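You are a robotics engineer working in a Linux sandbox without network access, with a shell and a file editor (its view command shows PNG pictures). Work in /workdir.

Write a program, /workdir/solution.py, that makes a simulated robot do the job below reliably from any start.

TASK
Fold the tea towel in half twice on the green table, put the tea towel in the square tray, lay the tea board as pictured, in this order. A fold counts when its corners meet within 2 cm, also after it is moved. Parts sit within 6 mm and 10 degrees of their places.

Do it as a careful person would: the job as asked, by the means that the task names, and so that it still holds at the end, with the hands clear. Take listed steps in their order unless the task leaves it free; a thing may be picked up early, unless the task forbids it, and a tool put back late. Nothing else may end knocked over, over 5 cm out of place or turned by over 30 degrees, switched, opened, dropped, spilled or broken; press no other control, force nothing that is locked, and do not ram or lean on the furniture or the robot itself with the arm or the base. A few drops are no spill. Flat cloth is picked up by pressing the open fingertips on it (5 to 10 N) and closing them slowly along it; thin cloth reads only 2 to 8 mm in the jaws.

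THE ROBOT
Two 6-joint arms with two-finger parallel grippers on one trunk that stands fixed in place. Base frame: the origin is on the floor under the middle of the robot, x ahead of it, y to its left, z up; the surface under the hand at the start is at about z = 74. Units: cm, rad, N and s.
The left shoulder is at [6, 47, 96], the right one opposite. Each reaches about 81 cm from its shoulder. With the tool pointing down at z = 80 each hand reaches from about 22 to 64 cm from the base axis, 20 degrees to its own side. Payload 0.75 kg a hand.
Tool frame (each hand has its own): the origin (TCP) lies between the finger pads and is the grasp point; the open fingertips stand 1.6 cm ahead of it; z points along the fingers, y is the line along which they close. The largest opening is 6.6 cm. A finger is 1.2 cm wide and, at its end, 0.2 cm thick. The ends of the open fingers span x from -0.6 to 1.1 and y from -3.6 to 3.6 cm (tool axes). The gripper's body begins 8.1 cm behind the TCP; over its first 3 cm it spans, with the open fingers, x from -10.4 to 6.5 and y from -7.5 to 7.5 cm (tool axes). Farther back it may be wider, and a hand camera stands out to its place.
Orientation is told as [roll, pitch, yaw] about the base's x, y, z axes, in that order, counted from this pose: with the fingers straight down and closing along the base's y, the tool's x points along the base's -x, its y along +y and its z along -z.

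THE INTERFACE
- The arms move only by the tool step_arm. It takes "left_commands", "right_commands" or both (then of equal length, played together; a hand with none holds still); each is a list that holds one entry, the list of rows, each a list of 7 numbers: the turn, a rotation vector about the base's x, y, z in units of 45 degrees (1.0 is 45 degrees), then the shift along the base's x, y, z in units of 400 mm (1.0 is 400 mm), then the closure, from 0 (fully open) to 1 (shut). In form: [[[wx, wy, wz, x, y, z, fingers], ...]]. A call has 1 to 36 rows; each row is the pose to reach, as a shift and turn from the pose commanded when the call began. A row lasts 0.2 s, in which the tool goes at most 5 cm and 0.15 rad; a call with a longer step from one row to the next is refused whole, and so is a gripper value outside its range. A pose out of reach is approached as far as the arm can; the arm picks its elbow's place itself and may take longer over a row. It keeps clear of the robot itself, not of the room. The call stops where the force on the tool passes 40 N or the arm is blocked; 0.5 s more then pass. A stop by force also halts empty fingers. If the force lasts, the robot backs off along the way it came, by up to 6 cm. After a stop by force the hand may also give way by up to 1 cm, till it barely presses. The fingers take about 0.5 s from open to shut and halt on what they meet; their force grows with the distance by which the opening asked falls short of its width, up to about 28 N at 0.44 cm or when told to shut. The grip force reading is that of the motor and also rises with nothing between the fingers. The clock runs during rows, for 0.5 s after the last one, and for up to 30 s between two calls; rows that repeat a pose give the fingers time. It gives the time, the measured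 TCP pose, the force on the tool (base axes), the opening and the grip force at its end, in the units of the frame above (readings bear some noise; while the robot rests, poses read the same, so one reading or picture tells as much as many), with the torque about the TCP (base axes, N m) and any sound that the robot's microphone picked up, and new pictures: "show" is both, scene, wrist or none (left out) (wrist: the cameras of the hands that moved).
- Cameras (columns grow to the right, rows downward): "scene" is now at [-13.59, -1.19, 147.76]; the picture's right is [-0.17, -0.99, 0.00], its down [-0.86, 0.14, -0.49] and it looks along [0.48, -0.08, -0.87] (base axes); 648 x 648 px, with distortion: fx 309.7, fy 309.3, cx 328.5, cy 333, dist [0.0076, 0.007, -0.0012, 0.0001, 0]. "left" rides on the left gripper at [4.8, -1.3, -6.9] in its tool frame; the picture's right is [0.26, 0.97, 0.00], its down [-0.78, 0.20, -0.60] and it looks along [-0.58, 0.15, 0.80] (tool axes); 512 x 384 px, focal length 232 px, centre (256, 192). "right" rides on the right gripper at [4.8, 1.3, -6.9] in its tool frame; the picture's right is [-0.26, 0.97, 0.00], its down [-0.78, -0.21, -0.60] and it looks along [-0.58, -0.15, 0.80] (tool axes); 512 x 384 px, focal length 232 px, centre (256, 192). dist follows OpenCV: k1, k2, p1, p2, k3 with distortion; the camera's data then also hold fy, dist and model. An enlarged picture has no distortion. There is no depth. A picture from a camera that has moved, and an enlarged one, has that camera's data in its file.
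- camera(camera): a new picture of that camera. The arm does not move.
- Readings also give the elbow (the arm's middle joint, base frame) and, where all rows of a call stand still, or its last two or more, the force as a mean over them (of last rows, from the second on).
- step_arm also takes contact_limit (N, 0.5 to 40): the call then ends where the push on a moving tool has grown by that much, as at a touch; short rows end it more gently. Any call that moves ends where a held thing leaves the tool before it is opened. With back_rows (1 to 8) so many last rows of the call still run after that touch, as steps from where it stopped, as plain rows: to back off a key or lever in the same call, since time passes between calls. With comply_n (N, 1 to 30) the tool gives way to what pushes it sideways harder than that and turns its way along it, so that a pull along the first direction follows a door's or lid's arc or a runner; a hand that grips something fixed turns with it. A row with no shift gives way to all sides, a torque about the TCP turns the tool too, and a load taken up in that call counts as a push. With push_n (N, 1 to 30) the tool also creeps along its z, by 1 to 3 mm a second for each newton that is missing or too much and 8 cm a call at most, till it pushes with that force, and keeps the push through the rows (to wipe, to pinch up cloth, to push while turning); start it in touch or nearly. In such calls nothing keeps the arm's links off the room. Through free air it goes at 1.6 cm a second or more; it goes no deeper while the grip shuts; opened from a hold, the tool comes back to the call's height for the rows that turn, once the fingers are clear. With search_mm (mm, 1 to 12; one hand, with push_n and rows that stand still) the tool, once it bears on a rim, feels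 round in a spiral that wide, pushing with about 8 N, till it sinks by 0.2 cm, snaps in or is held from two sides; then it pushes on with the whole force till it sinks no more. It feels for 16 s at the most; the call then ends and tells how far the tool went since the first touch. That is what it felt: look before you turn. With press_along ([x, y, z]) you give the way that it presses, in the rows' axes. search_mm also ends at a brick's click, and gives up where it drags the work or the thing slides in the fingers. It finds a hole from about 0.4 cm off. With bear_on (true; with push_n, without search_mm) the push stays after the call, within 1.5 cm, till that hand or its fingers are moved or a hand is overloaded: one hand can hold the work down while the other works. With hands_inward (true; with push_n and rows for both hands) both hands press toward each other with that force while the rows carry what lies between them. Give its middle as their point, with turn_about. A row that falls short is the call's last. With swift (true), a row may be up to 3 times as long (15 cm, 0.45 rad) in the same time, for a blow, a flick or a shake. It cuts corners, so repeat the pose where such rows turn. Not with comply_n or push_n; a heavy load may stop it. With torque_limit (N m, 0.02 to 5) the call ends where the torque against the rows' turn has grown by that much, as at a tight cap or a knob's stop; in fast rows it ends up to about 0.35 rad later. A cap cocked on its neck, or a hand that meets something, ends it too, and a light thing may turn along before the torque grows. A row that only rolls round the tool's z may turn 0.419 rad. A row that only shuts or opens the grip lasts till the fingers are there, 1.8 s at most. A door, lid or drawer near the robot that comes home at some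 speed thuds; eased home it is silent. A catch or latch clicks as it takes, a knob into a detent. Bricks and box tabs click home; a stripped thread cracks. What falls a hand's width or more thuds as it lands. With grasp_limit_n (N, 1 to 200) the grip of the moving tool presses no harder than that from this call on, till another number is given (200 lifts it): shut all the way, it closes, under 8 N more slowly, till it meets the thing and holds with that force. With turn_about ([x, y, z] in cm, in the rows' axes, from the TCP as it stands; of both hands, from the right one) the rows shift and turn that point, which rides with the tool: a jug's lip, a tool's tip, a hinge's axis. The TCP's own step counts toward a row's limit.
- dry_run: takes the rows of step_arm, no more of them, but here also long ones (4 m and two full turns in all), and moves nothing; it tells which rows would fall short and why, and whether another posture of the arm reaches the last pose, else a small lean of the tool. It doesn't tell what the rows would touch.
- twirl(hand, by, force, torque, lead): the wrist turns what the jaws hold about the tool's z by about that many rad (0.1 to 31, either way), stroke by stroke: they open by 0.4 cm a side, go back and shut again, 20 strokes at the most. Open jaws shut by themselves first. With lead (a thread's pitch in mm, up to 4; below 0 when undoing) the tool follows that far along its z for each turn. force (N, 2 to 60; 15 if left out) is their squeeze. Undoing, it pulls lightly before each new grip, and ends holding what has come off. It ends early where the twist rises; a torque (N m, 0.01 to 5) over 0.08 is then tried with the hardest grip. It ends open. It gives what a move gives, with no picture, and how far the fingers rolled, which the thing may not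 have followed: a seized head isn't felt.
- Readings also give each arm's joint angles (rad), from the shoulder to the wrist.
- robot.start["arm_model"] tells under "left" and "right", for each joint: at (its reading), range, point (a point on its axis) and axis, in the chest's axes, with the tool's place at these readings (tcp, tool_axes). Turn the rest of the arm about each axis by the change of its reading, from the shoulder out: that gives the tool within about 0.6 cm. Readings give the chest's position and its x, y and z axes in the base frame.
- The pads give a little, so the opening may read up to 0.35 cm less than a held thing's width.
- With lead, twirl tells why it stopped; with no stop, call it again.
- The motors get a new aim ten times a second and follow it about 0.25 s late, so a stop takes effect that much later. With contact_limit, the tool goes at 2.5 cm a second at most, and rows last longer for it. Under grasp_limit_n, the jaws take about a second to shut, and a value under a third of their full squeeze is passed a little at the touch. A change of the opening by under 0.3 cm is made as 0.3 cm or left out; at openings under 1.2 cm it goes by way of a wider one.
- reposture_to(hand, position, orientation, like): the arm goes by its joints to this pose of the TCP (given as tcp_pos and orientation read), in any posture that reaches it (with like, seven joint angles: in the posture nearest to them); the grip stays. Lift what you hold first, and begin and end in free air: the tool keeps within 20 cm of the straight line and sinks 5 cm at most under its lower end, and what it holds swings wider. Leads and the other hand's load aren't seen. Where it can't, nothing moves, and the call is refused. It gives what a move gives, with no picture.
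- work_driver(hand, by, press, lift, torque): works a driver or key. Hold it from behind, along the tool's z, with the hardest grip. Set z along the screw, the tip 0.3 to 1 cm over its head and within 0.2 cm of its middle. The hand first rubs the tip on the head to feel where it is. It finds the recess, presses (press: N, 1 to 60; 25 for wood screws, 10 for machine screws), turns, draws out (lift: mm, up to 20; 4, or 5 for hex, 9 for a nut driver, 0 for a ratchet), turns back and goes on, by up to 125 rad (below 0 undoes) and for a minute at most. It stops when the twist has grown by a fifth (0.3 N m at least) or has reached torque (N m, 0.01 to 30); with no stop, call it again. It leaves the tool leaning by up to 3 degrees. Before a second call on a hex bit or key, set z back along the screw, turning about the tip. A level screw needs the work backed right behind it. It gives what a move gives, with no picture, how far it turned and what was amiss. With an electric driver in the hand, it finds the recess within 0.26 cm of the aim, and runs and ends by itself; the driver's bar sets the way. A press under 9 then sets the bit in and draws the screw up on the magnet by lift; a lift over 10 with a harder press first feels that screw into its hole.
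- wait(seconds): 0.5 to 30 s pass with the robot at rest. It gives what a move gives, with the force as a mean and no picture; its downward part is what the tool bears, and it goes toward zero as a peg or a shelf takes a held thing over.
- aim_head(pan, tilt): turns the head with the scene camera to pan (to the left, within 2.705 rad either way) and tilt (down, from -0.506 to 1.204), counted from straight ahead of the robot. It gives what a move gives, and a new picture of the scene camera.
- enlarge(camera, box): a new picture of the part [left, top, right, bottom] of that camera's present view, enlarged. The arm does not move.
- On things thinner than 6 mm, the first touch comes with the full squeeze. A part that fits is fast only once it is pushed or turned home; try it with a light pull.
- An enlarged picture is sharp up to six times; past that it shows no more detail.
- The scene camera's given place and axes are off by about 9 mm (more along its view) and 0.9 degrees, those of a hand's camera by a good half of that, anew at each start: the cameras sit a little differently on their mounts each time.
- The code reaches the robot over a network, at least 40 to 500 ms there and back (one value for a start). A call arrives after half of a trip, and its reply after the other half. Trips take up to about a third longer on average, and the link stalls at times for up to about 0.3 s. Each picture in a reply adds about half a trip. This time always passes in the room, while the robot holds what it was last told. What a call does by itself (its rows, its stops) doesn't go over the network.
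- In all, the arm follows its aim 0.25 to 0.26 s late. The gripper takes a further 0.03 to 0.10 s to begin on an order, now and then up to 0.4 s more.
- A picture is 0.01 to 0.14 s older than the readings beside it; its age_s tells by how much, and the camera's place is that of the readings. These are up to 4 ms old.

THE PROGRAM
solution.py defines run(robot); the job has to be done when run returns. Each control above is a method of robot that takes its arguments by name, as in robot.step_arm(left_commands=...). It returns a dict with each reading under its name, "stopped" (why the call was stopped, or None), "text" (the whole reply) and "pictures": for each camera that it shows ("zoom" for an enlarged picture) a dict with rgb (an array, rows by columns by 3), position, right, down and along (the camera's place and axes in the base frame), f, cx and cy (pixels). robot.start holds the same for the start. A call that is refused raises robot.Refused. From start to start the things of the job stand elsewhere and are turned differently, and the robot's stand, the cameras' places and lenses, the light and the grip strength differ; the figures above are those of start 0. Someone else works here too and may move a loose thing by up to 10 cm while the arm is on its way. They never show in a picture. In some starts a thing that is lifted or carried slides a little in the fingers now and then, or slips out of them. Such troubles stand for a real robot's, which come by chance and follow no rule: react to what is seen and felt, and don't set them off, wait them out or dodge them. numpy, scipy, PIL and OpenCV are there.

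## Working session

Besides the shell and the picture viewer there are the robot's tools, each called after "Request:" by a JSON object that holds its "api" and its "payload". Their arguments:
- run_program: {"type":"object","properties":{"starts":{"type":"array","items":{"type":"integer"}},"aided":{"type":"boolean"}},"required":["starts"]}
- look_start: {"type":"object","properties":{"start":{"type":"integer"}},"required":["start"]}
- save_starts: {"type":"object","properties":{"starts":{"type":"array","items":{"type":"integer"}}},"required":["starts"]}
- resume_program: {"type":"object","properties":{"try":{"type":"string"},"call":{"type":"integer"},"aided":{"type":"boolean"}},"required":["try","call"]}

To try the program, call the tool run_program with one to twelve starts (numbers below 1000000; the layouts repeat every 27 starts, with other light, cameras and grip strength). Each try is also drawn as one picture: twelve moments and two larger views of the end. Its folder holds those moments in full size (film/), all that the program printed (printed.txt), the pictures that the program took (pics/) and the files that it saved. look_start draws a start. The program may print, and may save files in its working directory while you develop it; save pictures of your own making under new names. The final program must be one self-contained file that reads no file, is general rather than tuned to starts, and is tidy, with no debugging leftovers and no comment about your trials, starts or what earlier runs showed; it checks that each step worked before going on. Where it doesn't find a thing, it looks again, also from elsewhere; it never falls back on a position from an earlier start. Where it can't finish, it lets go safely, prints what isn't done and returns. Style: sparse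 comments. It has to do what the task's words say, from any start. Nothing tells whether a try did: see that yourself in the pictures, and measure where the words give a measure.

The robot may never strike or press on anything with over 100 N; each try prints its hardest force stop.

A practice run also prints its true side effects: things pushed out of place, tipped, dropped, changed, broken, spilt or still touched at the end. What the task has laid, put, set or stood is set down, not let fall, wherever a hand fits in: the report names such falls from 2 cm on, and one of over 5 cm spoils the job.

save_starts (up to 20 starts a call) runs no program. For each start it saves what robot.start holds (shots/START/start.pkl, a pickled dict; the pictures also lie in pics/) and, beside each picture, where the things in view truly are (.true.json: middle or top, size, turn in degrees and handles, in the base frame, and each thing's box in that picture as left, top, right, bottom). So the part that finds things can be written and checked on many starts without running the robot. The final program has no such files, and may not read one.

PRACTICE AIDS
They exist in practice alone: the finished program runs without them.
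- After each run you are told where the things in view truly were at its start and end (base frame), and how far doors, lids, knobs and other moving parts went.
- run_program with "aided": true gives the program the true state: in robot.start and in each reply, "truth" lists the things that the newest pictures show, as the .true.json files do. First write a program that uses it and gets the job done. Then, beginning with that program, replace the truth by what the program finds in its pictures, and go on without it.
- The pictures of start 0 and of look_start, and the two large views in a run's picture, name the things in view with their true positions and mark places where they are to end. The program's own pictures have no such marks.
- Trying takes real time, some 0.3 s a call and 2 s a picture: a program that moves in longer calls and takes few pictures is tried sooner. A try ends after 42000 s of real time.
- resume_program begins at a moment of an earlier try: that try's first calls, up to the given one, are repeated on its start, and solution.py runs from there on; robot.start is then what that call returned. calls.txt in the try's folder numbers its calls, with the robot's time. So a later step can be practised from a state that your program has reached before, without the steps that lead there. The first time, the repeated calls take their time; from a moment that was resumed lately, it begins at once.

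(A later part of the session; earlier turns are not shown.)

Request:
{"api": "run_program", "payload": {"starts": [144,145,146,147,148,149,150,151,152,153,154,155]}}

```text
start 144: the program ran to its end; ended at 1118 s after 622 calls; force stops 1, the hardest at 50 N; side effects: none; picture: runs/094_start144/film.png
truly, at the start (base frame, cm): tea towel middle [46.0, -16.0, 75.7], its own corners [[43.0, -7.9, 74.1], [47.5, -15.6, 74.1], [53.1, -25.1, 74.1], [53.6, -7.2, 74.1]], 36% lying open; green table top [58.8, 15.0, 74.0], turned 90.0 degrees; basket top [60.2, 25.4, 74.5], turned -85.0 degrees; bamboo tea board middle [41.8, -40.0, 75.1], turned -96.0 degrees; cup stand middle [40.1, 16.9, 74.6], turned 83.0 degrees; celadon cup middle [29.1, 16.2, 76.0], turned 101.0 degrees; cup stand middle [30.1, -7.5, 74.6], turned 42.0 degrees; celadon cup middle [53.4, 4.2, 76.0], turned -99.0 degrees; cup stand middle [30.1, 3.7, 74.6], turned 94.0 degrees; celadon cup middle [42.0, 5.3, 76.0], turned -24.0 degrees; small clay pot middle [63.0, -43.7, 76.8], turned -92.0 degrees; steel infuser middle [67.1, -16.3, 75.8], turned 3.0 degrees; clay lid middle [65.7, -30.7, 75.5], turned -67.0 degrees
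truly, at the end (base frame, cm): tea towel middle [60.8, 26.6, 74.9], its own corners [[63.1, 35.4, 75.7], [63.1, 35.8, 74.6], [63.3, 35.8, 74.7], [63.3, 35.6, 74.9]], 26% lying open; green table top [58.8, 15.0, 74.0], turned 90.0 degrees; basket top [60.2, 25.4, 74.5], turned -85.0 degrees; bamboo tea board middle [41.9, -39.9, 75.1], turned -96.0 degrees; cup stand middle [31.3, -43.8, 76.2], turned 52.0 degrees; celadon cup middle [31.4, -43.9, 78.4], turned 42.0 degrees; cup stand middle [38.8, -39.5, 76.2], turned -7.0 degrees; celadon cup middle [32.3, -33.9, 78.4], turned -121.0 degrees; cup stand middle [32.4, -34.1, 76.2], turned 44.0 degrees; celadon cup middle [38.9, -39.4, 78.4], turned -84.0 degrees; small clay pot middle [50.7, -41.1, 78.4], turned -97.0 degrees; clay lid middle [50.8, -40.9, 82.1], turned -107.0 degrees; thumb nut middle [30.8, 43.0, 74.5], turned -90.0 degrees; thumb nut middle [35.8, 43.0, 74.5], turned -90.0 degrees; cell clamp middle [32.8, 49.2, 74.4], turned -90.0 degrees; thumb nut middle [30.8, 38.0, 74.5], turned -90.0 degrees

start 145: the program ran to its end; ended at 1167 s after 695 calls; force stops 0; side effects: none; picture: runs/094_start145/film.png
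truly, at the start (base frame, cm): tea towel middle [51.6, -11.9, 75.8], its own corners [[45.7, -4.6, 74.1], [46.5, -14.3, 74.1], [60.8, -20.5, 74.1], [60.4, -1.5, 74.1]], 34% lying open; green table top [58.8, 15.0, 74.0], turned 90.0 degrees; basket top [58.6, 22.9, 74.5], turned -99.0 degrees; bamboo tea board middle [39.7, -35.9, 75.1], turned -1.0 degrees; cup stand middle [28.9, 29.6, 74.6], turned 87.0 degrees; celadon cup middle [37.3, 22.4, 76.0], turned -54.0 degrees; cup stand middle [38.2, 3.4, 74.6], turned 19.0 degrees; celadon cup middle [50.7, 0.6, 76.0], turned 53.0 degrees; cup stand middle [31.6, 12.9, 74.6], turned 42.0 degrees; celadon cup middle [30.2, -11.5, 76.0], turned 6.0 degrees; small clay pot middle [60.8, -44.8, 76.8], turned -56.0 degrees; steel infuser middle [68.2, -18.2, 75.8], turned -86.0 degrees; clay lid middle [57.8, -28.8, 75.5], turned -35.0 degrees; square tray middle [58.6, 22.9, 75.5], turned -99.0 degrees; thumb nut middle [35.8, 38.0, 74.5], turned -90.0 degrees; thumb nut middle [30.8, 38.0, 74.5], turned -90.0 degrees
truly, at the end (base frame, cm): tea towel middle [58.2, 22.6, 75.0], its own corners [[63.2, 29.9, 76.0], [62.4, 30.0, 74.6], [63.5, 30.6, 74.6], [63.5, 29.9, 75.3]], 26% lying open; green table top [58.8, 15.0, 74.0], turned 90.0 degrees; basket top [58.6, 23.0, 74.5], turned -99.0 degrees; bamboo tea board middle [39.7, -35.9, 75.1], turned -1.0 degrees; cup stand middle [34.5, -45.9, 76.2], turned 69.0 degrees; celadon cup middle [34.5, -45.9, 78.4], turned -133.0 degrees; cup stand middle [39.6, -38.9, 76.2], turned -41.0 degrees; celadon cup middle [39.8, -39.0, 78.4], turned -118.0 degrees; cup stand middle [44.2, -46.2, 76.2], turned 13.0 degrees; celadon cup middle [44.3, -46.3, 78.4], turned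 -54.0 degrees; small clay pot middle [40.1, -27.3, 78.4], turned -2.0 degrees; clay lid middle [40.1, -27.1, 82.1], turned -35.0 degrees; thumb nut middle [30.8, 43.0, 74.5], turned -90.0 degrees; thumb nut middle [35.8, 43.0, 74.5], turned -90.0 degrees; cell clamp middle [32.8, 49.2, 74.4], turned -90.0 degrees; thumb nut middle [30.8, 38.0, 74.5], turned -90.0 degrees

start 146: the program ran to its end; ended at 1131 s after 631 calls; force stops 0; side effects: none; picture: runs/094_start146/film.png
truly, at the start (base frame, cm): tea towel middle [50.4, -11.1, 75.9], its own corners [[45.6, -2.1, 74.5], [49.8, -14.4, 74.1], [59.8, -16.9, 74.2], [54.0, -1.6, 74.1]], 33% lying open; green table top [58.8, 15.0, 74.0], turned 90.0 degrees; basket top [58.0, 20.2, 74.5], turned -2.0 degrees; bamboo tea board middle [41.8, -40.8, 75.1], turned -90.0 degrees; cup stand middle [29.6, 29.5, 74.6], turned -11.0 degrees; celadon cup middle [38.0, 29.3, 76.0], turned -83.0 degrees; cup stand middle [36.1, 15.8, 74.6], turned -62.0 degrees; celadon cup middle [36.3, 7.1, 76.0], turned -165.0 degrees; cup stand middle [36.0, -17.4, 74.6], turned 123.0 degrees; celadon cup middle [37.7, -2.4, 76.0], turned -136.0 degrees; small clay pot middle [63.0, -47.9, 76.8], turned 83.0 degrees; steel infuser middle [53.8, -24.8, 75.8], turned -105.0 degrees; clay lid middle [45.1, -25.2, 75.5], turned 70.0 degrees; square tray middle [58.0, 20.2, 75.5], turned -2.0 degrees; thumb nut middle [35.8, 38.0, 74.5], turned -90.0 degrees; thumb nut middle [30.8, 38.0, 74.5], turned -90.0 degrees
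truly, at the end (base frame, cm): tea towel middle [59.2, 20.7, 74.9], its own corners [[65.4, 27.6, 75.2], [65.8, 27.3, 74.6], [65.8, 27.5, 74.7], [66.2, 27.6, 74.9]], 26% lying open; green table top [58.8, 15.0, 74.0], turned 90.0 degrees; basket top [58.0, 20.2, 74.5], turned -2.0 degrees; bamboo tea board middle [41.9, -40.8, 75.1], turned -90.0 degrees; cup stand middle [32.0, -45.7, 76.2], turned -51.0 degrees; celadon cup middle [32.1, -35.8, 78.4], turned -155.0 degrees; cup stand middle [38.8, -40.9, 76.2], turned -120.0 degrees; celadon cup middle [38.8, -40.9, 78.4], turned 135.0 degrees; cup stand middle [32.0, -36.0, 76.2], turned 79.0 degrees; celadon cup middle [31.9, -45.6, 78.4], turned -174.0 degrees; small clay pot middle [50.6, -41.1, 78.4], turned -93.0 degrees; clay lid middle [50.5, -41.2, 82.1], turned 50.0 degrees; thumb nut middle [30.8, 43.0, 74.5], turned -90.0 degrees; thumb nut middle [35.8, 43.0, 74.5], turned -90.0 degrees; cell clamp middle [32.8, 49.2, 74.4], turned -90.0 degrees; thumb nut middle [30.8, 38.0, 74.5], turned -90.0 degrees

start 147: the program ran to its end; ended at 975 s after 597 calls; force stops 0; side effects: none; picture: runs/094_start147/film.png
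truly, at the start (base frame, cm): tea towel middle [51.9, -4.1, 75.9], its own corners [[40.7, 2.4, 74.1], [49.9, -7.0, 74.1], [60.7, -13.7, 74.1], [59.0, 7.4, 74.1]], 41% lying open; green table top [58.8, 20.0, 74.0], turned 90.0 degrees; basket top [60.7, 28.7, 74.5], turned -91.0 degrees; bamboo tea board middle [45.1, -38.1, 75.1], turned -93.0 degrees; cup stand middle [30.6, 36.6, 74.6], turned -101.0 degrees; celadon cup middle [43.6, 34.9, 76.0], turned -97.0 degrees; cup stand middle [42.5, 22.1, 74.6], turned 40.0 degrees; celadon cup middle [44.8, 10.2, 76.0], turned -109.0 degrees; cup stand middle [30.8, 19.5, 74.6], turned -65.0 degrees; celadon cup middle [34.9, 2.5, 76.0], turned -146.0 degrees; small clay pot middle [77.4, -43.5, 76.8], turned -147.0 degrees; steel infuser middle [60.8, -20.6, 75.8], turned 132.0 degrees; clay lid middle [47.4, -21.7, 75.5], turned -87.0 degrees
truly, at the end (base frame, cm): tea towel middle [61.2, 28.8, 74.9], its own corners [[62.8, 38.2, 75.3], [62.6, 37.9, 74.6], [62.9, 38.5, 74.8], [63.2, 38.1, 75.3]], 27% lying open; green table top [58.8, 20.0, 74.0], turned 90.0 degrees; basket top [60.7, 28.7, 74.5], turned -91.0 degrees; bamboo tea board middle [44.4, -37.6, 75.1], turned -95.0 degrees; cup stand middle [34.3, -41.6, 76.2], turned -151.0 degrees; celadon cup middle [34.2, -41.4, 78.4], turned 173.0 degrees; cup stand middle [34.9, -32.1, 76.2], turned -125.0 degrees; celadon cup middle [34.9, -32.2, 78.4], turned -158.0 degrees; cup stand middle [41.6, -37.5, 76.2], turned -128.0 degrees; celadon cup middle [41.5, -37.5, 78.4], turned 175.0 degrees; small clay pot middle [53.1, -38.5, 78.4], turned -95.0 degrees; clay lid middle [53.2, -38.2, 82.1], turned -108.0 degrees; thumb nut middle [30.8, 43.0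, 74.5], turned -90.0 degrees; thumb nut middle [30.8, 48.0, 74.5], turned -90.0 degrees; thumb nut middle [35.8, 43.0, 74.5], turned -90.0 degrees; thumb nut middle [35.8, 48.0, 74.5], turned -90.0 degrees

start 148: the program ran to its end; ended at 1177 s after 667 calls; force stops 0; side effects: none; picture: runs/094_start148/film.png
truly, at the start (base frame, cm): tea towel middle [54.6, -8.8, 75.4], its own corners [[50.2, -1.6, 74.1], [51.8, -10.6, 74.1], [62.6, -17.7, 74.3], [64.0, 1.9, 74.1]], 43% lying open; green table top [58.8, 20.0, 74.0], turned 90.0 degrees; basket top [61.5, 28.4, 74.5], turned -78.0 degrees; bamboo tea board middle [42.7, -31.5, 75.1], turned -79.0 degrees; cup stand middle [30.3, 34.3, 74.6], turned 171.0 degrees; celadon cup middle [43.4, 32.1, 76.0], turned -180.0 degrees; cup stand middle [40.2, 10.9, 74.6], turned 31.0 degrees; celadon cup middle [32.6, 22.8, 76.0], turned -145.0 degrees; cup stand middle [36.6, 1.8, 74.6], turned 81.0 degrees; celadon cup middle [39.2, -7.2, 76.0], turned 75.0 degrees; small clay pot middle [70.6, -42.0, 76.8], turned 163.0 degrees; steel infuser middle [52.3, 6.0, 75.8], turned 8.0 degrees; clay lid middle [65.0, -17.5, 75.5], turned -80.0 degrees; thumb nut middle [30.8, 43.0, 74.5], turned -90.0 degrees; thumb nut middle [35.8, 43.0, 74.5], turned -90.0 degrees; square tray middle [61.5, 28.4, 75.5], turned -78.0 degrees
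truly, at the end (base frame, cm): tea towel middle [62.3, 27.6, 75.0], its own corners [[62.9, 36.9, 74.6], [62.8, 37.0, 75.5], [63.7, 37.0, 75.5], [63.6, 36.8, 75.8]], 26% lying open; green table top [58.8, 20.0, 74.0], turned 90.0 degrees; basket top [61.5, 28.4, 74.5], turned -78.0 degrees; bamboo tea board middle [42.7, -31.5, 75.1], turned -79.0 degrees; cup stand middle [31.8, -28.7, 76.2], turned 136.0 degrees; celadon cup middle [33.7, -38.3, 78.4], turned 119.0 degrees; cup stand middle [39.7, -32.1, 76.2], turned -20.0 degrees; celadon cup middle [31.8, -28.7, 78.4], turned 166.0 degrees; cup stand middle [33.9, -38.2, 76.2], turned 16.0 degrees; celadon cup middle [39.7, -32.1, 78.4], turned 52.0 degrees; small clay pot middle [51.2, -30.1, 78.4], turned -79.0 degrees; steel infuser middle [51.2, -29.9, 79.6], turned -54.0 degrees; clay lid middle [51.2, -29.9, 82.1], turned -121.0 degrees; thumb nut middle [30.8, 43.0, 74.5], turned -90.0 degrees; thumb nut middle [30.8, 48.0, 74.5], turned -90.0 degrees; thumb nut middle [35.8, 43.0, 74.5], turned -90.0 degrees

start 149: the program ran to its end; ended at 1125 s after 580 calls; force stops 0; side effects: none; picture: runs/094_start149/film.png
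truly, at the start (base frame, cm): tea towel middle [50.2, -4.2, 75.9], its own corners [[45.4, 4.7, 74.1], [46.4, -7.1, 74.1], [57.8, -11.9, 74.1], [59.2, 6.2, 74.1]], 34% lying open; green table top [58.8, 25.0, 74.0], turned 90.0 degrees; basket top [56.6, 32.5, 74.5], turned -88.0 degrees; bamboo tea board middle [43.8, -33.5, 75.1], turned -90.0 degrees; cup stand middle [32.3, 32.1, 74.6], turned -50.0 degrees; celadon cup middle [33.9, 41.7, 76.0], turned 36.0 degrees; cup stand middle [35.4, 7.6, 74.6], turned -57.0 degrees; celadon cup middle [41.1, 33.0, 76.0], turned -87.0 degrees; cup stand middle [28.7, 20.9, 74.6], turned -93.0 degrees; celadon cup middle [50.2, 12.6, 76.0], turned 129.0 degrees; small clay pot middle [72.6, -35.0, 76.8], turned 148.0 degrees; steel infuser middle [64.6, 11.3, 75.8], turned 162.0 degrees; clay lid middle [51.5, -14.4, 75.5], turned 83.0 degrees; square tray middle [56.6, 32.5, 75.5], turned -88.0 degrees; thumb nut middle [35.8, 48.0, 74.5], turned -90.0 degrees; thumb nut middle [30.8, 48.0, 74.5], turned -90.0 degrees
truly, at the end (base frame, cm): tea towel middle [57.1, 32.1, 75.0], its own corners [[64.2, 37.5, 75.4], [64.8, 38.0, 74.6], [65.0, 38.0, 74.8], [64.3, 38.1, 75.0]], 25% lying open; green table top [58.8, 25.0, 74.0], turned 90.0 degrees; basket top [56.6, 32.5, 74.5], turned -88.0 degrees; bamboo tea board middle [43.7, -33.4, 75.1], turned -90.0 degrees; cup stand middle [33.7, -38.3, 76.2], turned -100.0 degrees; celadon cup middle [33.7, -38.3, 78.4], turned -61.0 degrees; cup stand middle [40.7, -33.5, 76.2], turned -106.0 degrees; celadon cup middle [40.7, -33.5, 78.4], turned -157.0 degrees; cup stand middle [33.9, -28.6, 76.2], turned -123.0 degrees; celadon cup middle [33.9, -28.6, 78.4], turned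 36.0 degrees; small clay pot middle [52.4, -33.6, 78.4], turned -90.0 degrees; steel infuser middle [52.3, -33.2, 79.6], turned 124.0 degrees; clay lid middle [52.3, -33.2, 82.1], turned 62.0 degrees; thumb nut middle [30.8, 48.0, 74.5], turned -90.0 degrees; thumb nut middle [35.8, 48.0, 74.5], turned -90.0 degrees; thumb nut middle [30.8, 53.0, 74.5], turned -90.0 degrees

start 150: the program ran to its end; ended at 918 s after 581 calls; force stops 0; side effects: none; picture: runs/094_start150/film.png
truly, at the start (base frame, cm): tea towel middle [53.9, 1.4, 75.6], its own corners [[49.8, 7.5, 74.1], [52.6, -0.2, 74.1], [60.7, -12.5, 74.1], [58.5, 7.0, 74.1]], 32% lying open; green table top [58.8, 25.0, 74.0], turned 90.0 degrees; basket top [57.9, 32.9, 74.5], turned -98.0 degrees; bamboo tea board middle [43.8, -33.5, 75.1], turned -90.0 degrees; cup stand middle [51.4, 11.5, 74.6], turned -5.0 degrees; celadon cup middle [28.3, 35.5, 76.0], turned 162.0 degrees; cup stand middle [32.1, 7.1, 74.6], turned -8.0 degrees; celadon cup middle [39.3, -8.8, 76.0], turned -81.0 degrees; cup stand middle [29.0, 22.3, 74.6], turned -177.0 degrees; celadon cup middle [39.7, 26.7, 76.0], turned -110.0 degrees; small clay pot middle [70.7, -37.6, 76.8], turned 138.0 degrees; steel infuser middle [66.6, -17.3, 75.8], turned -67.0 degrees; clay lid middle [49.2, -12.5, 75.5], turned -69.0 degrees; square tray middle [57.9, 32.9, 75.5], turned -98.0 degrees; thumb nut middle [35.8, 48.0, 74.5], turned -90.0 degrees; thumb nut middle [30.8, 48.0, 74.5], turned -90.0 degrees
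truly, at the end (base frame, cm): tea towel middle [58.6, 33.2, 74.9], its own corners [[61.4, 42.0, 75.0], [62.2, 41.7, 74.6], [62.2, 42.0, 74.7], [61.7, 42.3, 74.8]], 27% lying open; green table top [58.8, 25.0, 74.0], turned 90.0 degrees; basket top [57.9, 32.9, 74.5], turned -98.0 degrees; bamboo tea board middle [43.8, -33.5, 75.1], turned -90.0 degrees; cup stand middle [33.7, -38.3, 76.2], turned 175.0 degrees; celadon cup middle [33.7, -28.6, 78.4], turned 102.0 degrees; cup stand middle [40.9, -33.5, 76.2], turned -48.0 degrees; celadon cup middle [33.8, -38.3, 78.4], turned 176.0 degrees; cup stand middle [33.7, -28.6, 76.2], turned 142.0 degrees; celadon cup middle [40.8, -33.4, 78.4], turned -179.0 degrees; small clay pot middle [52.6, -33.8, 78.4], turned -93.0 degrees; clay lid middle [52.5, -33.6, 82.1], turned -90.0 degrees; thumb nut middle [30.8, 48.0, 74.5], turned -90.0 degrees; thumb nut middle [35.8, 48.0, 74.5], turned -90.0 degrees; thumb nut middle [30.8, 53.0, 74.5], turned -90.0 degrees; thumb nut middle [35.8, 53.0, 74.5], turned -90.0 degrees

start 151: the program ran to its end; ended at 980 s after 547 calls; force stops 0; side effects: none; picture: runs/094_start151/film.png
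truly, at the start (base frame, cm): tea towel middle [55.6, -6.3, 76.0], its own corners [[49.2, 2.0, 74.1], [55.8, -7.5, 74.1], [65.2, -13.6, 74.1], [60.5, 2.3, 74.1]], 33% lying open; green table top [58.8, 15.0, 74.0], turned 90.0 degrees; basket top [58.8, 18.8, 74.5], turned -98.0 degrees; bamboo tea board middle [43.8, -43.5, 75.1], turned -90.0 degrees; cup stand middle [27.9, 31.1, 74.6], turned -21.0 degrees; celadon cup middle [40.1, 30.0, 76.0], turned 42.0 degrees; cup stand middle [37.1, 12.2, 74.6], turned -92.0 degrees; celadon cup middle [39.8, -2.8, 76.0], turned -88.0 degrees; cup stand middle [36.8, 21.1, 74.6], turned 76.0 degrees; celadon cup middle [35.3, -22.3, 76.0], turned -162.0 degrees; small clay pot middle [69.2, -44.0, 76.8], turned -40.0 degrees; steel infuser middle [44.2, -25.9, 75.8], turned 166.0 degrees; clay lid middle [55.0, -26.9, 75.5], turned 0.0 degrees
truly, at the end (base frame, cm): tea towel middle [58.9, 17.9, 74.9], its own corners [[65.6, 24.6, 75.6], [63.3, 24.3, 74.6], [65.0, 25.0, 74.6], [65.9, 24.5, 75.2]], 26% lying open; green table top [58.8, 15.0, 74.0], turned 90.0 degrees; basket top [58.9, 18.9, 74.5], turned -98.0 degrees; bamboo tea board middle [43.9, -43.1, 75.1], turned -91.0 degrees; cup stand middle [33.9, -47.8, 76.2], turned -142.0 degrees; celadon cup middle [34.0, -38.0, 78.4], turned -29.0 degrees; cup stand middle [40.9, -43.2, 76.2], turned -153.0 degrees; celadon cup middle [33.9, -47.6, 78.4], turned -147.0 degrees; cup stand middle [33.9, -38.2, 76.2], turned 15.0 degrees; celadon cup middle [41.1, -43.1, 78.4], turned 167.0 degrees; small clay pot middle [52.8, -43.4, 78.4], turned -92.0 degrees; clay lid middle [52.8, -43.3, 82.1], turned -20.0 degrees; thumb nut middle [30.8, 43.0, 74.5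], turned -90.0 degrees; thumb nut middle [35.8, 43.0, 74.5], turned -90.0 degrees; cell clamp middle [32.8, 49.2, 74.4], turned -90.0 degrees; thumb nut middle [30.8, 38.0, 74.5], turned -90.0 degrees

start 152: the program ran to its end; ended at 1919 s after 1133 calls; force stops 0; side effects: none; picture: runs/094_start152/film.png
truly, at the start (base frame, cm): tea towel middle [52.8, -2.7, 75.9], its own corners [[49.1, 4.6, 74.7], [49.1, -5.5, 74.1], [62.0, -9.1, 74.1], [63.1, 1.0, 74.6]], 31% lying open; green table top [58.8, 25.0, 74.0], turned 90.0 degrees; basket top [59.7, 20.8, 74.5], turned 176.0 degrees; bamboo tea board middle [43.8, -33.5, 75.1], turned -90.0 degrees; cup stand middle [43.0, 33.2, 74.6], turned -96.0 degrees; celadon cup middle [35.0, 27.8, 76.0], turned 96.0 degrees; cup stand middle [29.9, 15.7, 74.6], turned 92.0 degrees; celadon cup middle [29.2, -2.4, 76.0], turned -111.0 degrees; cup stand middle [37.9, 16.0, 74.6], turned 162.0 degrees; celadon cup middle [40.4, 7.9, 76.0], turned 95.0 degrees; small clay pot middle [73.6, -36.6, 76.8], turned 90.0 degrees; steel infuser middle [64.0, -17.2, 75.8], turned -30.0 degrees; clay lid middle [40.0, -6.2, 75.5], turned -8.0 degrees
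truly, at the end (base frame, cm): tea towel middle [60.6, 20.5, 75.0], its own corners [[66.8, 27.6, 75.1], [66.3, 27.2, 74.6], [67.1, 27.2, 74.8], [67.1, 27.6, 74.9]], 27% lying open; green table top [58.8, 25.0, 74.0], turned 90.0 degrees; basket top [59.8, 20.9, 74.5], turned 176.0 degrees; bamboo tea board middle [43.8, -33.4, 75.1], turned -90.0 degrees; cup stand middle [33.8, -38.1, 76.2], turned -167.0 degrees; celadon cup middle [41.0, -33.4, 78.4], turned 27.0 degrees; cup stand middle [40.8, -33.5, 76.2], turned 42.0 degrees; celadon cup middle [33.8, -38.1, 78.4], turned -151.0 degrees; cup stand middle [33.8, -28.7, 76.2], turned 122.0 degrees; celadon cup middle [33.8, -28.6, 78.4], turned 56.0 degrees; small clay pot middle [52.4, -33.7, 78.4], turned -90.0 degrees; clay lid middle [52.3, -33.4, 82.1], turned -98.0 degrees; thumb nut middle [30.8, 48.0, 74.5], turned -90.0 degrees; thumb nut middle [35.8, 48.0, 74.5], turned -90.0 degrees; thumb nut middle [30.8, 53.0, 74.5], turned -90.0 degrees; thumb nut middle [35.8, 53.0, 74.5], turned -90.0 degrees

start 153: the program ran to its end; ended at 1778 s after 865 calls; force stops 0; side effects: none; picture: runs/094_start153/film.png
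truly, at the start (base frame, cm): tea towel middle [51.6, -11.9, 75.8], its own corners [[45.7, -4.6, 74.1], [46.5, -14.3, 74.1], [60.8, -20.5, 74.1], [60.4, -1.5, 74.1]], 34% lying open; green table top [58.8, 15.0, 74.0], turned 90.0 degrees; basket top [57.6, 12.7, 74.5], turned -12.0 degrees; bamboo tea board middle [41.9, -42.1, 75.1], turned -96.0 degrees; cup stand middle [65.3, 30.9, 74.6], turned -177.0 degrees; celadon cup middle [42.7, 30.9, 76.0], turned 112.0 degrees; cup stand middle [31.2, 27.1, 74.6], turned 148.0 degrees; celadon cup middle [40.7, 22.6, 76.0], turned -88.0 degrees; cup stand middle [37.8, -2.5, 74.6], turned -138.0 degrees; celadon cup middle [32.9, 12.2, 76.0], turned 33.0 degrees; small clay pot middle [71.8, -43.8, 76.8], turned 179.0 degrees; steel infuser middle [47.1, -21.9, 75.8], turned 56.0 degrees; clay lid middle [56.7, -25.6, 75.5], turned -26.0 degrees; square tray middle [57.6, 12.7, 75.5], turned -12.0 degrees; tea set leaflet middle [82.0, -17.1, 87.3], turned -89.0 degrees; thumb nut middle [30.8, 38.0, 74.5], turned -90.0 degrees
truly, at the end (base frame, cm): tea towel middle [47.7, -14.6, 74.6], its own corners [[56.7, -1.0, 74.2], [40.8, -3.6, 74.1], [38.8, -27.2, 74.1], [58.8, -23.5, 75.1]], 71% lying open; green table top [58.8, 15.0, 74.0], turned 90.0 degrees; basket top [57.6, 12.7, 74.5], turned -12.0 degrees; bamboo tea board middle [41.9, -42.1, 75.1], turned -96.0 degrees; cup stand middle [65.3, 30.9, 74.6], turned -177.0 degrees; celadon cup middle [42.7, 30.9, 76.0], turned 112.0 degrees; cup stand middle [31.2, 27.1, 74.6], turned 148.0 degrees; celadon cup middle [40.7, 22.6, 76.0], turned -88.0 degrees; cup stand middle [35.0, 16.9, 74.6], turned -98.0 degrees; celadon cup middle [51.4, 30.9,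 76.0], turned 64.0 degrees; small clay pot middle [71.8, -43.8, 76.8], turned 179.0 degrees; steel infuser middle [61.9, -47.5, 75.8], turned 26.0 degrees; clay lid middle [61.8, -39.9, 75.5], turned -66.0 degrees; thumb nut middle [30.8, 43.0, 74.5], turned -90.0 degrees; cell clamp middle [32.8, 49.2, 74.4], turned -90.0 degrees; thumb nut middle [35.8, 43.0, 74.5], turned -90.0 degrees
Not done: fold the towel twice and put it in the tray; lay the tea board (the towel could not be folded neatly in good time).

start 154: the program ran to its end; ended at 1114 s after 649 calls; force stops 0; side effects: none; picture: runs/094_start154/film.png
truly, at the start (base frame, cm): tea towel middle [48.0, -13.6, 75.9], its own corners [[43.5, -6.2, 74.3], [43.5, -15.6, 74.1], [57.7, -18.9, 74.2], [52.9, -2.9, 74.1]], 34% lying open; green table top [58.8, 15.0, 74.0], turned 90.0 degrees; basket top [57.2, 22.1, 74.5], turned -106.0 degrees; bamboo tea board middle [46.2, -44.4, 75.1], turned -90.0 degrees; cup stand middle [29.6, 26.3, 74.6], turned -86.0 degrees; celadon cup middle [37.8, 27.5, 76.0], turned -26.0 degrees; cup stand middle [36.0, -12.2, 74.6], turned -176.0 degrees; celadon cup middle [51.2, 0.3, 76.0], turned 95.0 degrees; cup stand middle [59.7, 3.0, 74.6], turned 25.0 degrees; celadon cup middle [30.5, 15.0, 76.0], turned -142.0 degrees; small clay pot middle [79.9, -44.4, 76.8], turned -89.0 degrees; steel infuser middle [67.1, -14.0, 75.8], turned -115.0 degrees; clay lid middle [30.6, -21.7, 75.5], turned 29.0 degrees; square tray middle [57.2, 22.1, 75.5], turned -106.0 degrees; thumb nut middle [35.8, 38.0, 74.5], turned -90.0 degrees; thumb nut middle [30.8, 38.0, 74.5], turned -90.0 degrees
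truly, at the end (base frame, cm): tea towel middle [57.6, 22.3, 74.9], its own corners [[64.6, 28.3, 75.0], [65.4, 27.7, 74.6], [65.1, 28.4, 74.6], [65.0, 28.2, 74.8]], 26% lying open; green table top [58.8, 15.0, 74.0], turned 90.0 degrees; basket top [57.2, 22.1, 74.5], turned -106.0 degrees; bamboo tea board middle [46.2, -44.4, 75.1], turned -90.0 degrees; cup stand middle [36.1, -39.5, 76.2], turned -146.0 degrees; celadon cup middle [36.2, -39.5, 78.4], turned -106.0 degrees; cup stand middle [43.3, -44.3, 76.2], turned 134.0 degrees; celadon cup middle [36.4, -49.3, 78.4], turned 76.0 degrees; cup stand middle [36.4, -49.3, 76.2], turned 37.0 degrees; celadon cup middle [43.0, -44.3, 78.4], turned 153.0 degrees; small clay pot middle [54.9, -44.4, 78.4], turned -90.0 degrees; clay lid middle [54.7, -44.3, 82.1], turned -20.0 degrees; thumb nut middle [30.8, 43.0, 74.5], turned -90.0 degrees; cell clamp middle [32.8, 49.2, 74.4], turned -90.0 degrees; thumb nut middle [35.8, 43.0, 74.5], turned -90.0 degrees; thumb nut middle [30.8, 38.0, 74.5], turned -90.0 degrees

start 155: the program ran to its end; ended at 982 s after 573 calls; force stops 2, the hardest at 45 N; side effects: none; picture: runs/094_start155/film.png
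truly, at the start (base frame, cm): tea towel middle [56.0, -8.3, 75.8], its own corners [[49.8, -0.1, 74.1], [57.3, -8.1, 74.1], [66.0, -15.5, 74.2], [59.8, -0.2, 74.1]], 33% lying open; green table top [63.8, 20.0, 74.0], turned 90.0 degrees; basket top [63.0, 20.8, 74.5], turned -90.0 degrees; bamboo tea board middle [48.8, -38.5, 75.1], turned -90.0 degrees; cup stand middle [33.0, 36.2, 74.6], turned -61.0 degrees; celadon cup middle [63.9, 39.6, 76.0], turned -4.0 degrees; cup stand middle [41.2, 8.5, 74.6], turned 147.0 degrees; celadon cup middle [38.1, -12.8, 76.0], turned -111.0 degrees; cup stand middle [31.5, 15.2, 74.6], turned -83.0 degrees; celadon cup middle [44.7, 32.9, 76.0], turned 148.0 degrees; small clay pot middle [77.8, -39.6, 76.8], turned -13.0 degrees; steel infuser middle [64.8, -20.9, 75.8], turned 93.0 degrees; clay lid middle [50.0, -18.1, 75.5], turned -1.0 degrees; square tray middle [63.0, 20.8, 75.5], turned -90.0 degrees; thumb nut middle [35.8, 43.0, 74.5], turned -90.0 degrees; thumb nut middle [40.8, 43.0, 74.5], turned -90.0 degrees
truly, at the end (base frame, cm): tea towel middle [62.9, 21.4, 75.1], its own corners [[67.2, 29.7, 75.5], [66.3, 29.2, 74.6], [67.4, 29.7, 74.9], [66.9, 29.6, 75.1]], 25% lying open; green table top [63.8, 20.0, 74.0], turned 90.0 degrees; basket top [62.9, 21.3, 74.5], turned -91.0 degrees; bamboo tea board middle [46.1, -25.7, 75.1], turned -56.0 degrees; cup stand middle [40.8, -35.2, 76.2], turned -98.0 degrees; celadon cup middle [40.7, -34.9, 78.4], turned -70.0 degrees; cup stand middle [35.2, -27.4, 76.2], turned 153.0 degrees; celadon cup middle [35.2, -27.4, 78.4], turned -58.0 degrees; cup stand middle [43.7, -27.3, 76.2], turned -109.0 degrees; celadon cup middle [43.6, -27.3, 78.4], turned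 93.0 degrees; small clay pot middle [53.4, -20.8, 78.4], turned -54.0 degrees; steel infuser middle [53.0, -20.7, 79.6], turned 104.0 degrees; clay lid middle [53.0, -20.8, 82.1], turned -42.0 degrees; thumb nut middle [35.8, 43.0, 74.5], turned -90.0 degrees; thumb nut middle [35.8, 48.0, 74.5], turned -90.0 degrees; thumb nut middle [40.8, 43.0, 74.5], turned -90.0 degrees
```

```bash
cd /workdir && md5sum solution.py && ls runs/094_start155 runs/094_start155/film | head -40 && ls runs/094_start155/pics | wc -l && head -30 runs/094_start155/calls.txt && grep -n -i "stop" runs/094_start155/calls.txt runs/094_start144/calls.txt | head -20; cat runs/094_start155/printed.txt | head
```

```text
0178cd2eedc2b8332a35dd4c6a5f8428  solution.py
runs/094_start155:
calls.txt
film
film.png
pics
printed.txt
solution.py

runs/094_start155/film:
00_0s.png
01_32s.png
02_74s.png
03_115s.png
04_171s.png
05_240s.png
06_333s.png
07_460s.png
08_631s.png
09_739s.png
10_864s.png
11_982s.png
324
1 2.6 s step_arm
2 3.9 s aim_head
3 4.2 s enlarge
4 4.5 s enlarge
5 4.8 s enlarge
6 9.4 s step_arm
7 9.6 s enlarge
8 10.5 s enlarge
9 16.2 s step_arm
10 16.4 s enlarge
11 17.3 s enlarge
12 21.3 s step_arm
13 21.5 s enlarge
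14 22.4 s enlarge
15 26.2 s step_arm
16 26.4 s enlarge
17 27.4 s enlarge
18 31.0 s step_arm
19 31.2 s enlarge
20 32.2 s enlarge
21 44.3 s step_arm
22 44.5 s enlarge
23 44.8 s enlarge
24 45.1 s enlarge
25 50.5 s step_arm
26 50.7 s enlarge
27 52.4 s step_arm
28 53.5 s step_arm
29 54.6 s step_arm
30 56.3 s step_arm
```

View /workdir/runs/094_start155/film.png

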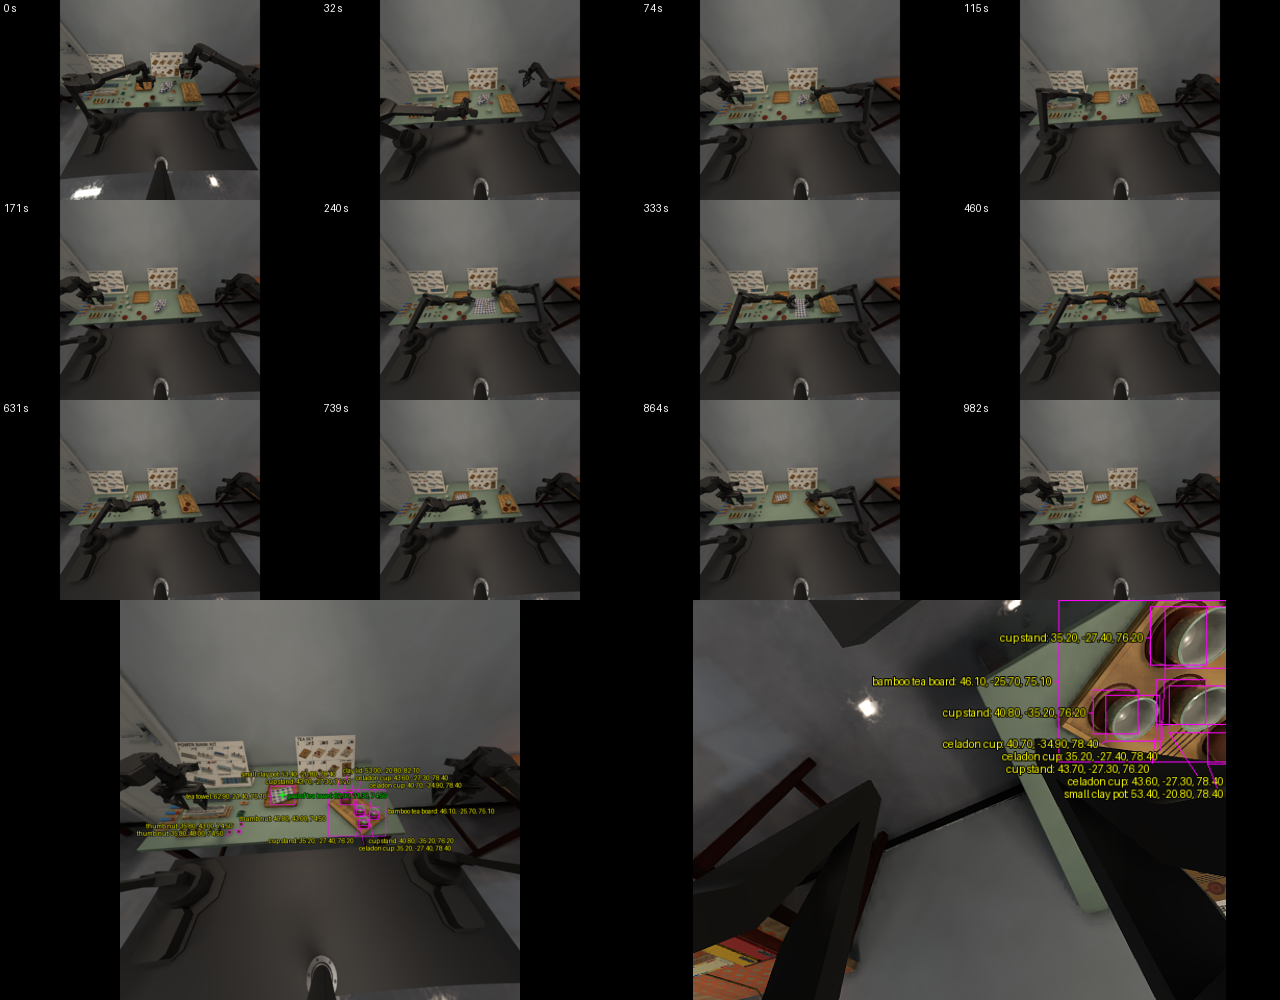

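```bash
cd /workdir && sed -n 150,390p src/f_hands.py
```

```text
        self.lost[kind][LEANS == plan.lean] += 0.7
        self.let_go(hand, hold)
        return False

    def in_hand(self, hand, kind, foot):
        """Where a held thing's foot really is, given where it should be, and the turn that would level it."""
        view = self.rig.look(hand, foot + kind.to_rim, kind.rims[0][0] + 1.2)
        centre, slope, proof = fit_pose(view, kind, foot, 0.7)
        level = turn(at(left_of(slope), 0.0) * (norm(slope) > (0.05 if proof > 0.75 else 0.09)))
        return (centre - level.T @ kind.to_rim, level) if proof > 0.38 else (foot, np.eye(3))

    def travel(self, hand, hold, route):
        """Follow a route with a thing in the hand, on from where a stop comes; tells whether the thing got through."""
        for _ in range(3):
            stopped = self.rig.move({hand: route[:1] + route}, speed=3.4)
            if not stopped or not self.bears(hand, hold):
                break
            route = route[np.argmin([norm(position - self.rig.position(hand)) for position, _, _ in route]):]
        return not stopped and self.bears(hand, hold)

    def set_down(self, hand, place, hold, axes, offset):
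        """See how a held thing sits in the fingers and lower it into its place."""
        rig, kind = self.rig, place.kind
        seated = place.foot[2] > TABLE
        entry, drop = kind.sink * seated, 0.6 * (kind is INFUSER and seated)
        for attempt in range(3):
            if attempt:
                rig.go(hand, place.foot + (entry + 2.2) * UP - axes @ offset, axes)
            position, held = rig.pose(hand)
            foot, level = self.in_hand(hand, kind, position + held @ offset)
            offset, axes = held.T @ (foot - position), level @ held if np.trace(level) < 3 else axes
            if self.approach(hand, place.foot + drop * UP - axes @ offset, axes, UP, entry - drop, 0.12 if seated else 0.6):
                return True
            if not self.bears(hand, hold):
                break
        return False

    def carry(self, thing, place, plan):
        """Take a thing to a place; tells whether it was let go there."""
        rig, hand, kind, hold = self.rig, plan.hand, thing.kind, thing.kind.hold(plan.lean)
        if not self.take(thing, plan):
            return False
        position, axes = rig.pose(hand)
        offset = axes.T @ (thing.foot - position)
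        goal, axes = grasp_pose(place, plan.lean, place.yaw + plan.setting)
        offset[1] = axes[:, 1] @ (place.foot - goal)
        route = carry_route(self.scene, thing, place, plan)
        hover = goal + (kind.sink * (place.foot[2] > TABLE) + 2.2) * UP
        route += [(at(hover, max(hover[2] + 0.8, route[-1][0][2])), None, None), (hover, None, None)]
        arrived = self.travel(hand, hold, route)
        if not (arrived and self.set_down(hand, place, hold, axes, offset)):
            self.lost[kind][LEANS == plan.lean] += 0.7
            if self.bears(hand, hold):
                foot = rig.position(hand) + rig.axes(hand) @ offset
                floor = place.foot[2] if arrived else self.scene.floor(foot)
                rig.go(hand, rig.position(hand) - (foot[2] - floor) * UP, speed=0.5, contact_limit=12)
        self.let_go(hand, hold)
        if arrived:
            thing.foot, thing.yaw = place.foot, place.yaw
        return arrived

    def heading_of(self, pot):
        self.rig.park()
        view = self.rig.look("scene", pot.foot + 3 * UP, 11)
        return pot_yaw(view, fit_rims(view, POT, pot.foot, 0.8)[0])

    def bring(self, thing, place):
        """Carry a thing to a place, by stops on the table if need be."""
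        for _ in range(4):
            leg = self.next_leg(thing, place)
            if leg is None or not self.carry(thing, *leg) or leg[0] is place:
                return
            if thing.kind is POT:
                thing.yaw = self.heading_of(thing)

    def pull(self, pot):
        """Draw the pot nearer by its handle or spout if it stands too far off for its mouth; tells whether that was tried."""
        rig, hand = self.rig, min(HANDS, key=lambda hand: norm(pot.foot - SHOULDER[hand]))
        if norm((pot.foot - SHOULDER[hand])[:2]) < 65.5 or self.pulls == 3:
            return False
        pot.yaw = self.heading_of(pot)
        plan = plan_pull(self.scene, hand, pot)
        if plan is None:
            return False
        position, axes, shift = plan
        self.pulls += 1
        self.fly(hand, position - LOOK_BACK * axes[:, 2], axes, LIMB_JAWS)
        if self.approach(hand, position, axes, -axes[:, 2], 1.8, 0.25):
            rig.move({hand: [(None, None, 0.0)] * 2}, grasp_limit_n=200)
            if 0.3 < rig.opening(hand) < 1.8:
                position = rig.position(hand)
                rig.move({hand: [(position + part * shift + 0.9 * UP, axes, None) for part in (0.08, 1)]}, speed=0.8, rows=3)
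                rig.go(hand, position + shift + 0.1 * UP, axes, rows=3)
        position, axes = rig.pose(hand)
        rig.move({hand: [(None, None, LIMB_JAWS)] * 2
                        + [(position - back * axes[:, 2], None, None) for back in (2.5, LOOK_BACK)]}, rows=3)
        return True

    def ease(self, thing):
        return min(costs.min() for costs in self.options(thing, thing).values())

    def set_aside(self, thing, keep_out):
        """Move a thing to a free spot of the table outside an area."""
        taking, room = self.options(thing, thing), Room(self.scene.heights([thing]))
        takers = [hand for hand in HANDS if np.isfinite(taking[hand]).any()]
        if not takers:
            return False
        reach = np.min([norm(MAP.xy - SHOULDER[hand][:2]) for hand in takers], 0)
        margin = MAP.distance_to(keep_out) - thing.kind.span
        cost = np.abs(np.clip(reach, 28, 56) - reach) + 0.05 * norm(MAP.xy - thing.foot[:2]) + np.maximum(4 - margin, 0)
        legs = []
        for rank, spot in enumerate(self.free_spots(thing, np.where(margin > 0.5, cost, np.inf), 10)):
            plan = best_plan(thing.kind, taking, self.options(thing, spot, room))
            legs.append((plan.cost + 0.3 * rank, spot, plan))
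        for _, spot, plan in sorted(legs, key=lambda leg: leg[0]):
            if self.workable(thing, spot, plan):
                return self.carry(thing, spot, plan)
        return False

    def make_way(self, thing):
        """Move the nearest neighbour that can be taken away from a thing that cannot."""
        for neighbour in sorted(self.scene.loose, key=lambda near: norm(near.foot - thing.foot))[1:4]:
            if norm(neighbour.foot - thing.foot) < 13 and self.ease(neighbour) < np.inf:
                return self.set_aside(neighbour, norm(MAP.xy - thing.foot[:2]) < 13)
        return False

    def in_the_way(self, headroom):
        return [thing for thing in self.scene.loose
                if MAP.distance_to(headroom < thing.kind.height)[MAP.index(thing.foot)] < thing.kind.span - 0.3]

    def clear(self, headroom):
        """Take the tea things away from where they are taller than a map of the table allows."""
        for _ in range(16):
            inside = self.in_the_way(headroom)
            if not inside:
                return
            thing = min(inside, key=self.ease)
            if self.ease(thing) < np.inf:
                self.set_aside(thing, headroom < thing.kind.height)
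            elif not self.make_way(thing):
                return
            self.scene.survey()

    def search(self):
        """Look over the table with the hands' cameras for things that the head does not see."""
        for hand, side in (("right", -1), ("left", 1)):
            for x, y in ((30, 22), (30, 52), (48, 50), (48, 20), (36, 0)):
                if not any(self.scene.missing(kind) for kind in KINDS):
                    return
                position = np.array([x, side * y, TABLE + 27])
                self.fly(hand, position, facing(position, at([x + 18, side * y], TABLE), 0.65, 0.0), JAW)
                view = self.rig.calibrated(hand, self.rig.raw_look(hand, position - 27 * UP, 60))
                self.scene.spot(view, [x - 5, side * y - 22], [x + 38, side * y + 22])

    def inspect(self, place):
        """What stands at a place on the board, as seen aslant from close by; None if nothing does."""
        top = place.foot + place.kind.height * UP
        toward = bearing("right", top)
        axes = tool(toward, max(0.25, lean_to_reach("right", top + 6 * UP)), toward)
        self.fly("right", top - max(DECK + 11.5 - top[2], 6.5) * axes[:, 2], axes, JAW)
        return self.observe("right", place)

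    def vacancy(self):
        """The next place to fill, in the leaflet's order, and the thing under it; None if the board is laid."""
        board = self.scene.board
        laid = {kind: [thing for thing in self.scene.laid if thing.kind is kind] for kind in KINDS}
        rings = sorted(at(on_board(board, STAND_RINGS), DECK), key=lambda ring: -norm(ring - SHOULDER["right"]))
        places = [(Thing(STAND, ring), None) for ring in rings]
        places += [(Thing(CUP, stand.foot + 0.8 * UP), stand) for stand in laid[STAND]]
        places += [(Thing(POT, at(on_board(board, POT_RING), DECK), board[2]), None)]
        places += [(Thing(INFUSER, pot.foot + 2.2 * UP), pot) for pot in laid[POT]]
        places += [(Thing(LID, infuser.foot + 2.85 * UP), infuser) for infuser in laid[INFUSER]]
        return next(((place, base) for place, base in places
                     if all(norm(thing.foot - place.foot) > 1.5 for thing in laid[place.kind])), None)

    def recheck(self, thing):
        """Look at a laid thing from close by; it counts as laid no longer if it has left its place."""
        seen = self.inspect(thing)
        if seen is None or seen.tilt > 0.06 or norm(seen.foot - thing.foot) > 0.6:
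            self.scene.laid.remove(thing)
        else:
            thing.foot = at(seen.foot, thing.foot[2])

    def review(self):
        """Look over the table, and from close by at what does not show where it was laid."""
        scene = self.scene
        scene.survey()
        for thing in list(scene.laid):
            if all(norm(above.foot[:2] - thing.foot[:2]) > 1.5 or above.foot[2] <= thing.foot[2] for above in scene.laid):
                foot, proof = fit_rims(scene.view, thing.kind, thing.foot, 0.8)
                if proof < 0.45 or norm(foot - thing.foot) > 0.6:
                    self.recheck(thing)
                    scene.survey()

    def judge(self, place, base):
        """Count what stands at a place as laid, or take it back to the table; tells whether anything stood there."""
        scene, thing = self.scene, self.inspect(place)
        if thing is None:
            return False
        if thing.kind is POT:
            thing.yaw = self.heading_of(thing)
        scene.loose = [near for near in scene.loose if norm((near.foot - thing.foot)[:2]) > 3]
        (scene.laid if sits(thing, place) else scene.loose).append(thing)
        if thing in scene.loose and self.set_aside(thing, within(scene.board, BOARD_SIZE, MAP.xy)) and base is not None:
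            self.recheck(base)
        return True

    def fill(self, place):
        """Bring the handiest thing of its kind to a place, or make way for it."""
        scene = self.scene
        if not any(thing.kind is place.kind for thing in scene.loose):
            self.search()
        choice = [(self.ease(thing) + 0.03 * norm(thing.foot - place.foot) - 5 * (thing.foot[2] > TABLE), thing)
                  for thing in scene.loose if thing.kind is place.kind]
        cost, thing = min(choice, key=lambda entry: entry[0], default=(np.inf, None))
        if thing is None or thing.kind is POT and self.pull(thing):
            return
        if cost < np.inf:
            self.bring(thing, place)
        else:
            self.make_way(thing)

    def lay_board(self):
        """Fill place after place; what does not sit well goes back to the table and is laid anew."""
        for _ in range(36):
            self.review()
            if not self.vacancy():
                return
            place, base = self.vacancy()
            seen = sum(thing.kind is place.kind and thing.foot[2] == TABLE for thing in self.scene.loose)
            unseen = place.kind.count - seen - sum(thing.kind is place.kind for thing in self.scene.laid)
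            if not (unseen and self.judge(place, base)):
                self.fill(place)
                self.judge(place, base)
        raise Trouble(f"a {self.vacancy()[0].kind.name} could not be put in its place")
```

```bash
cd /workdir && awk '$2>730 && $2<880' runs/094_start155/calls.txt | awk '{printf "%s:%s:%s  ", $1,$2,substr($4,1,4)} END {print ""}'; ls runs/094_start155/pics | tail -90 | tr '\n' ' '; cat runs/094_start155/pics/$(ls runs/094_start155/pics | grep json | tail -1)
```

```text
414:731.1:step  415:732.8:step  416:737.5:step  417:737.7:enla  418:739.2:step  419:740.3:step  420:741.4:step  421:743.9:step  422:747.4:step  423:751.1:step  424:751.3:enla  425:752.8:step  426:753.9:step  427:755.4:step  428:757.1:step  429:761.9:step  430:762.0:enla  431:763.5:step  432:764.6:step  433:765.7:step  434:768.6:step  435:770.3:step  436:770.5:enla  437:773.2:step  438:773.4:enla  439:773.7:enla  440:774.0:enla  441:778.9:step  442:779.0:enla  443:780.6:step  444:781.7:step  445:782.8:step  446:783.9:step  447:785.0:step  448:786.7:step  449:792.6:step  450:792.8:enla  451:794.3:step  452:795.4:step  453:796.5:step  454:799.0:step  455:802.5:step  456:806.2:step  457:806.4:enla  458:808.0:step  459:809.1:step  460:810.6:step  461:812.3:step  462:820.0:step  463:820.2:enla  464:821.8:step  465:822.9:step  466:823.9:step  467:826.9:step  468:828.5:step  469:828.7:enla  470:831.3:step  471:831.5:enla  472:831.8:enla  473:832.1:enla  474:834.5:step  475:834.7:enla  476:839.4:step  477:839.6:enla  478:841.2:step  479:842.3:step  480:843.6:step  481:845.1:step  482:846.0:step  483:847.3:step  484:852.8:step  485:853.0:enla  486:854.5:step  487:855.6:step  488:856.7:step  489:857.9:step  490:858.8:step  491:859.0:enla  492:860.5:step  493:861.6:step  494:862.7:step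  495:864.0:step  496:864.9:step  497:865.8:step  498:866.0:enla  499:867.5:step  500:868.6:step  501:869.8:step  502:871.6:step  503:874.3:step  504:877.6:step  505:877.8:enla  
474_zoom.json 474_zoom.png 480_zoom.json 480_zoom.png 486_zoom.json 486_zoom.png 488_zoom.json 488_zoom.png 489_zoom.json 489_zoom.png 490_zoom.json 490_zoom.png 493_zoom.json 493_zoom.png 501_zoom.json 501_zoom.png 508_zoom.json 508_zoom.png 515_zoom.json 515_zoom.png 521_zoom.json 521_zoom.png 523_zoom.json 523_zoom.png 524_zoom.json 524_zoom.png 525_zoom.json 525_zoom.png 527_zoom.json 527_zoom.png 529_zoom.json 529_zoom.png 537_zoom.json 537_zoom.png 543_zoom.json 543_zoom.png 551_zoom.json 551_zoom.png 558_zoom.json 558_zoom.png 560_zoom.json 560_zoom.png 562_zoom.json 562_zoom.png 564_zoom.json 564_zoom.png 565_zoom.json 565_zoom.png 566_zoom.json 566_zoom.png 568_zoom.json 568_zoom.png 570_zoom.json 570_zoom.png 577_zoom.json 577_zoom.png 583_zoom.json 583_zoom.png 585_zoom.json 585_zoom.png 587_zoom.json 587_zoom.png 588_zoom.json 588_zoom.png 589_zoom.json 589_zoom.png 591_zoom.json 591_zoom.png 597_zoom.json 597_zoom.png 604_zoom.json 604_zoom.png 606_zoom.json 606_zoom.png 607_zoom.json 607_zoom.png 608_zoom.json 608_zoom.png 610_zoom.json 610_zoom.png 617_zoom.json 617_zoom.png 623_zoom.json 623_zoom.png 625_zoom.json 625_zoom.png 626_zoom.json 626_zoom.png 627_zoom.json 627_zoom.png {"position": [-12.18, -0.68, 149.27], "right": [-0.079, -0.9969, 0.0], "down": [-0.7612, 0.0603, -0.6457], "along": [0.6437, -0.051, -0.7636], "f": 1006.2, "cx": 794.4, "cy": 266.2, "age_s": 0.017}
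```

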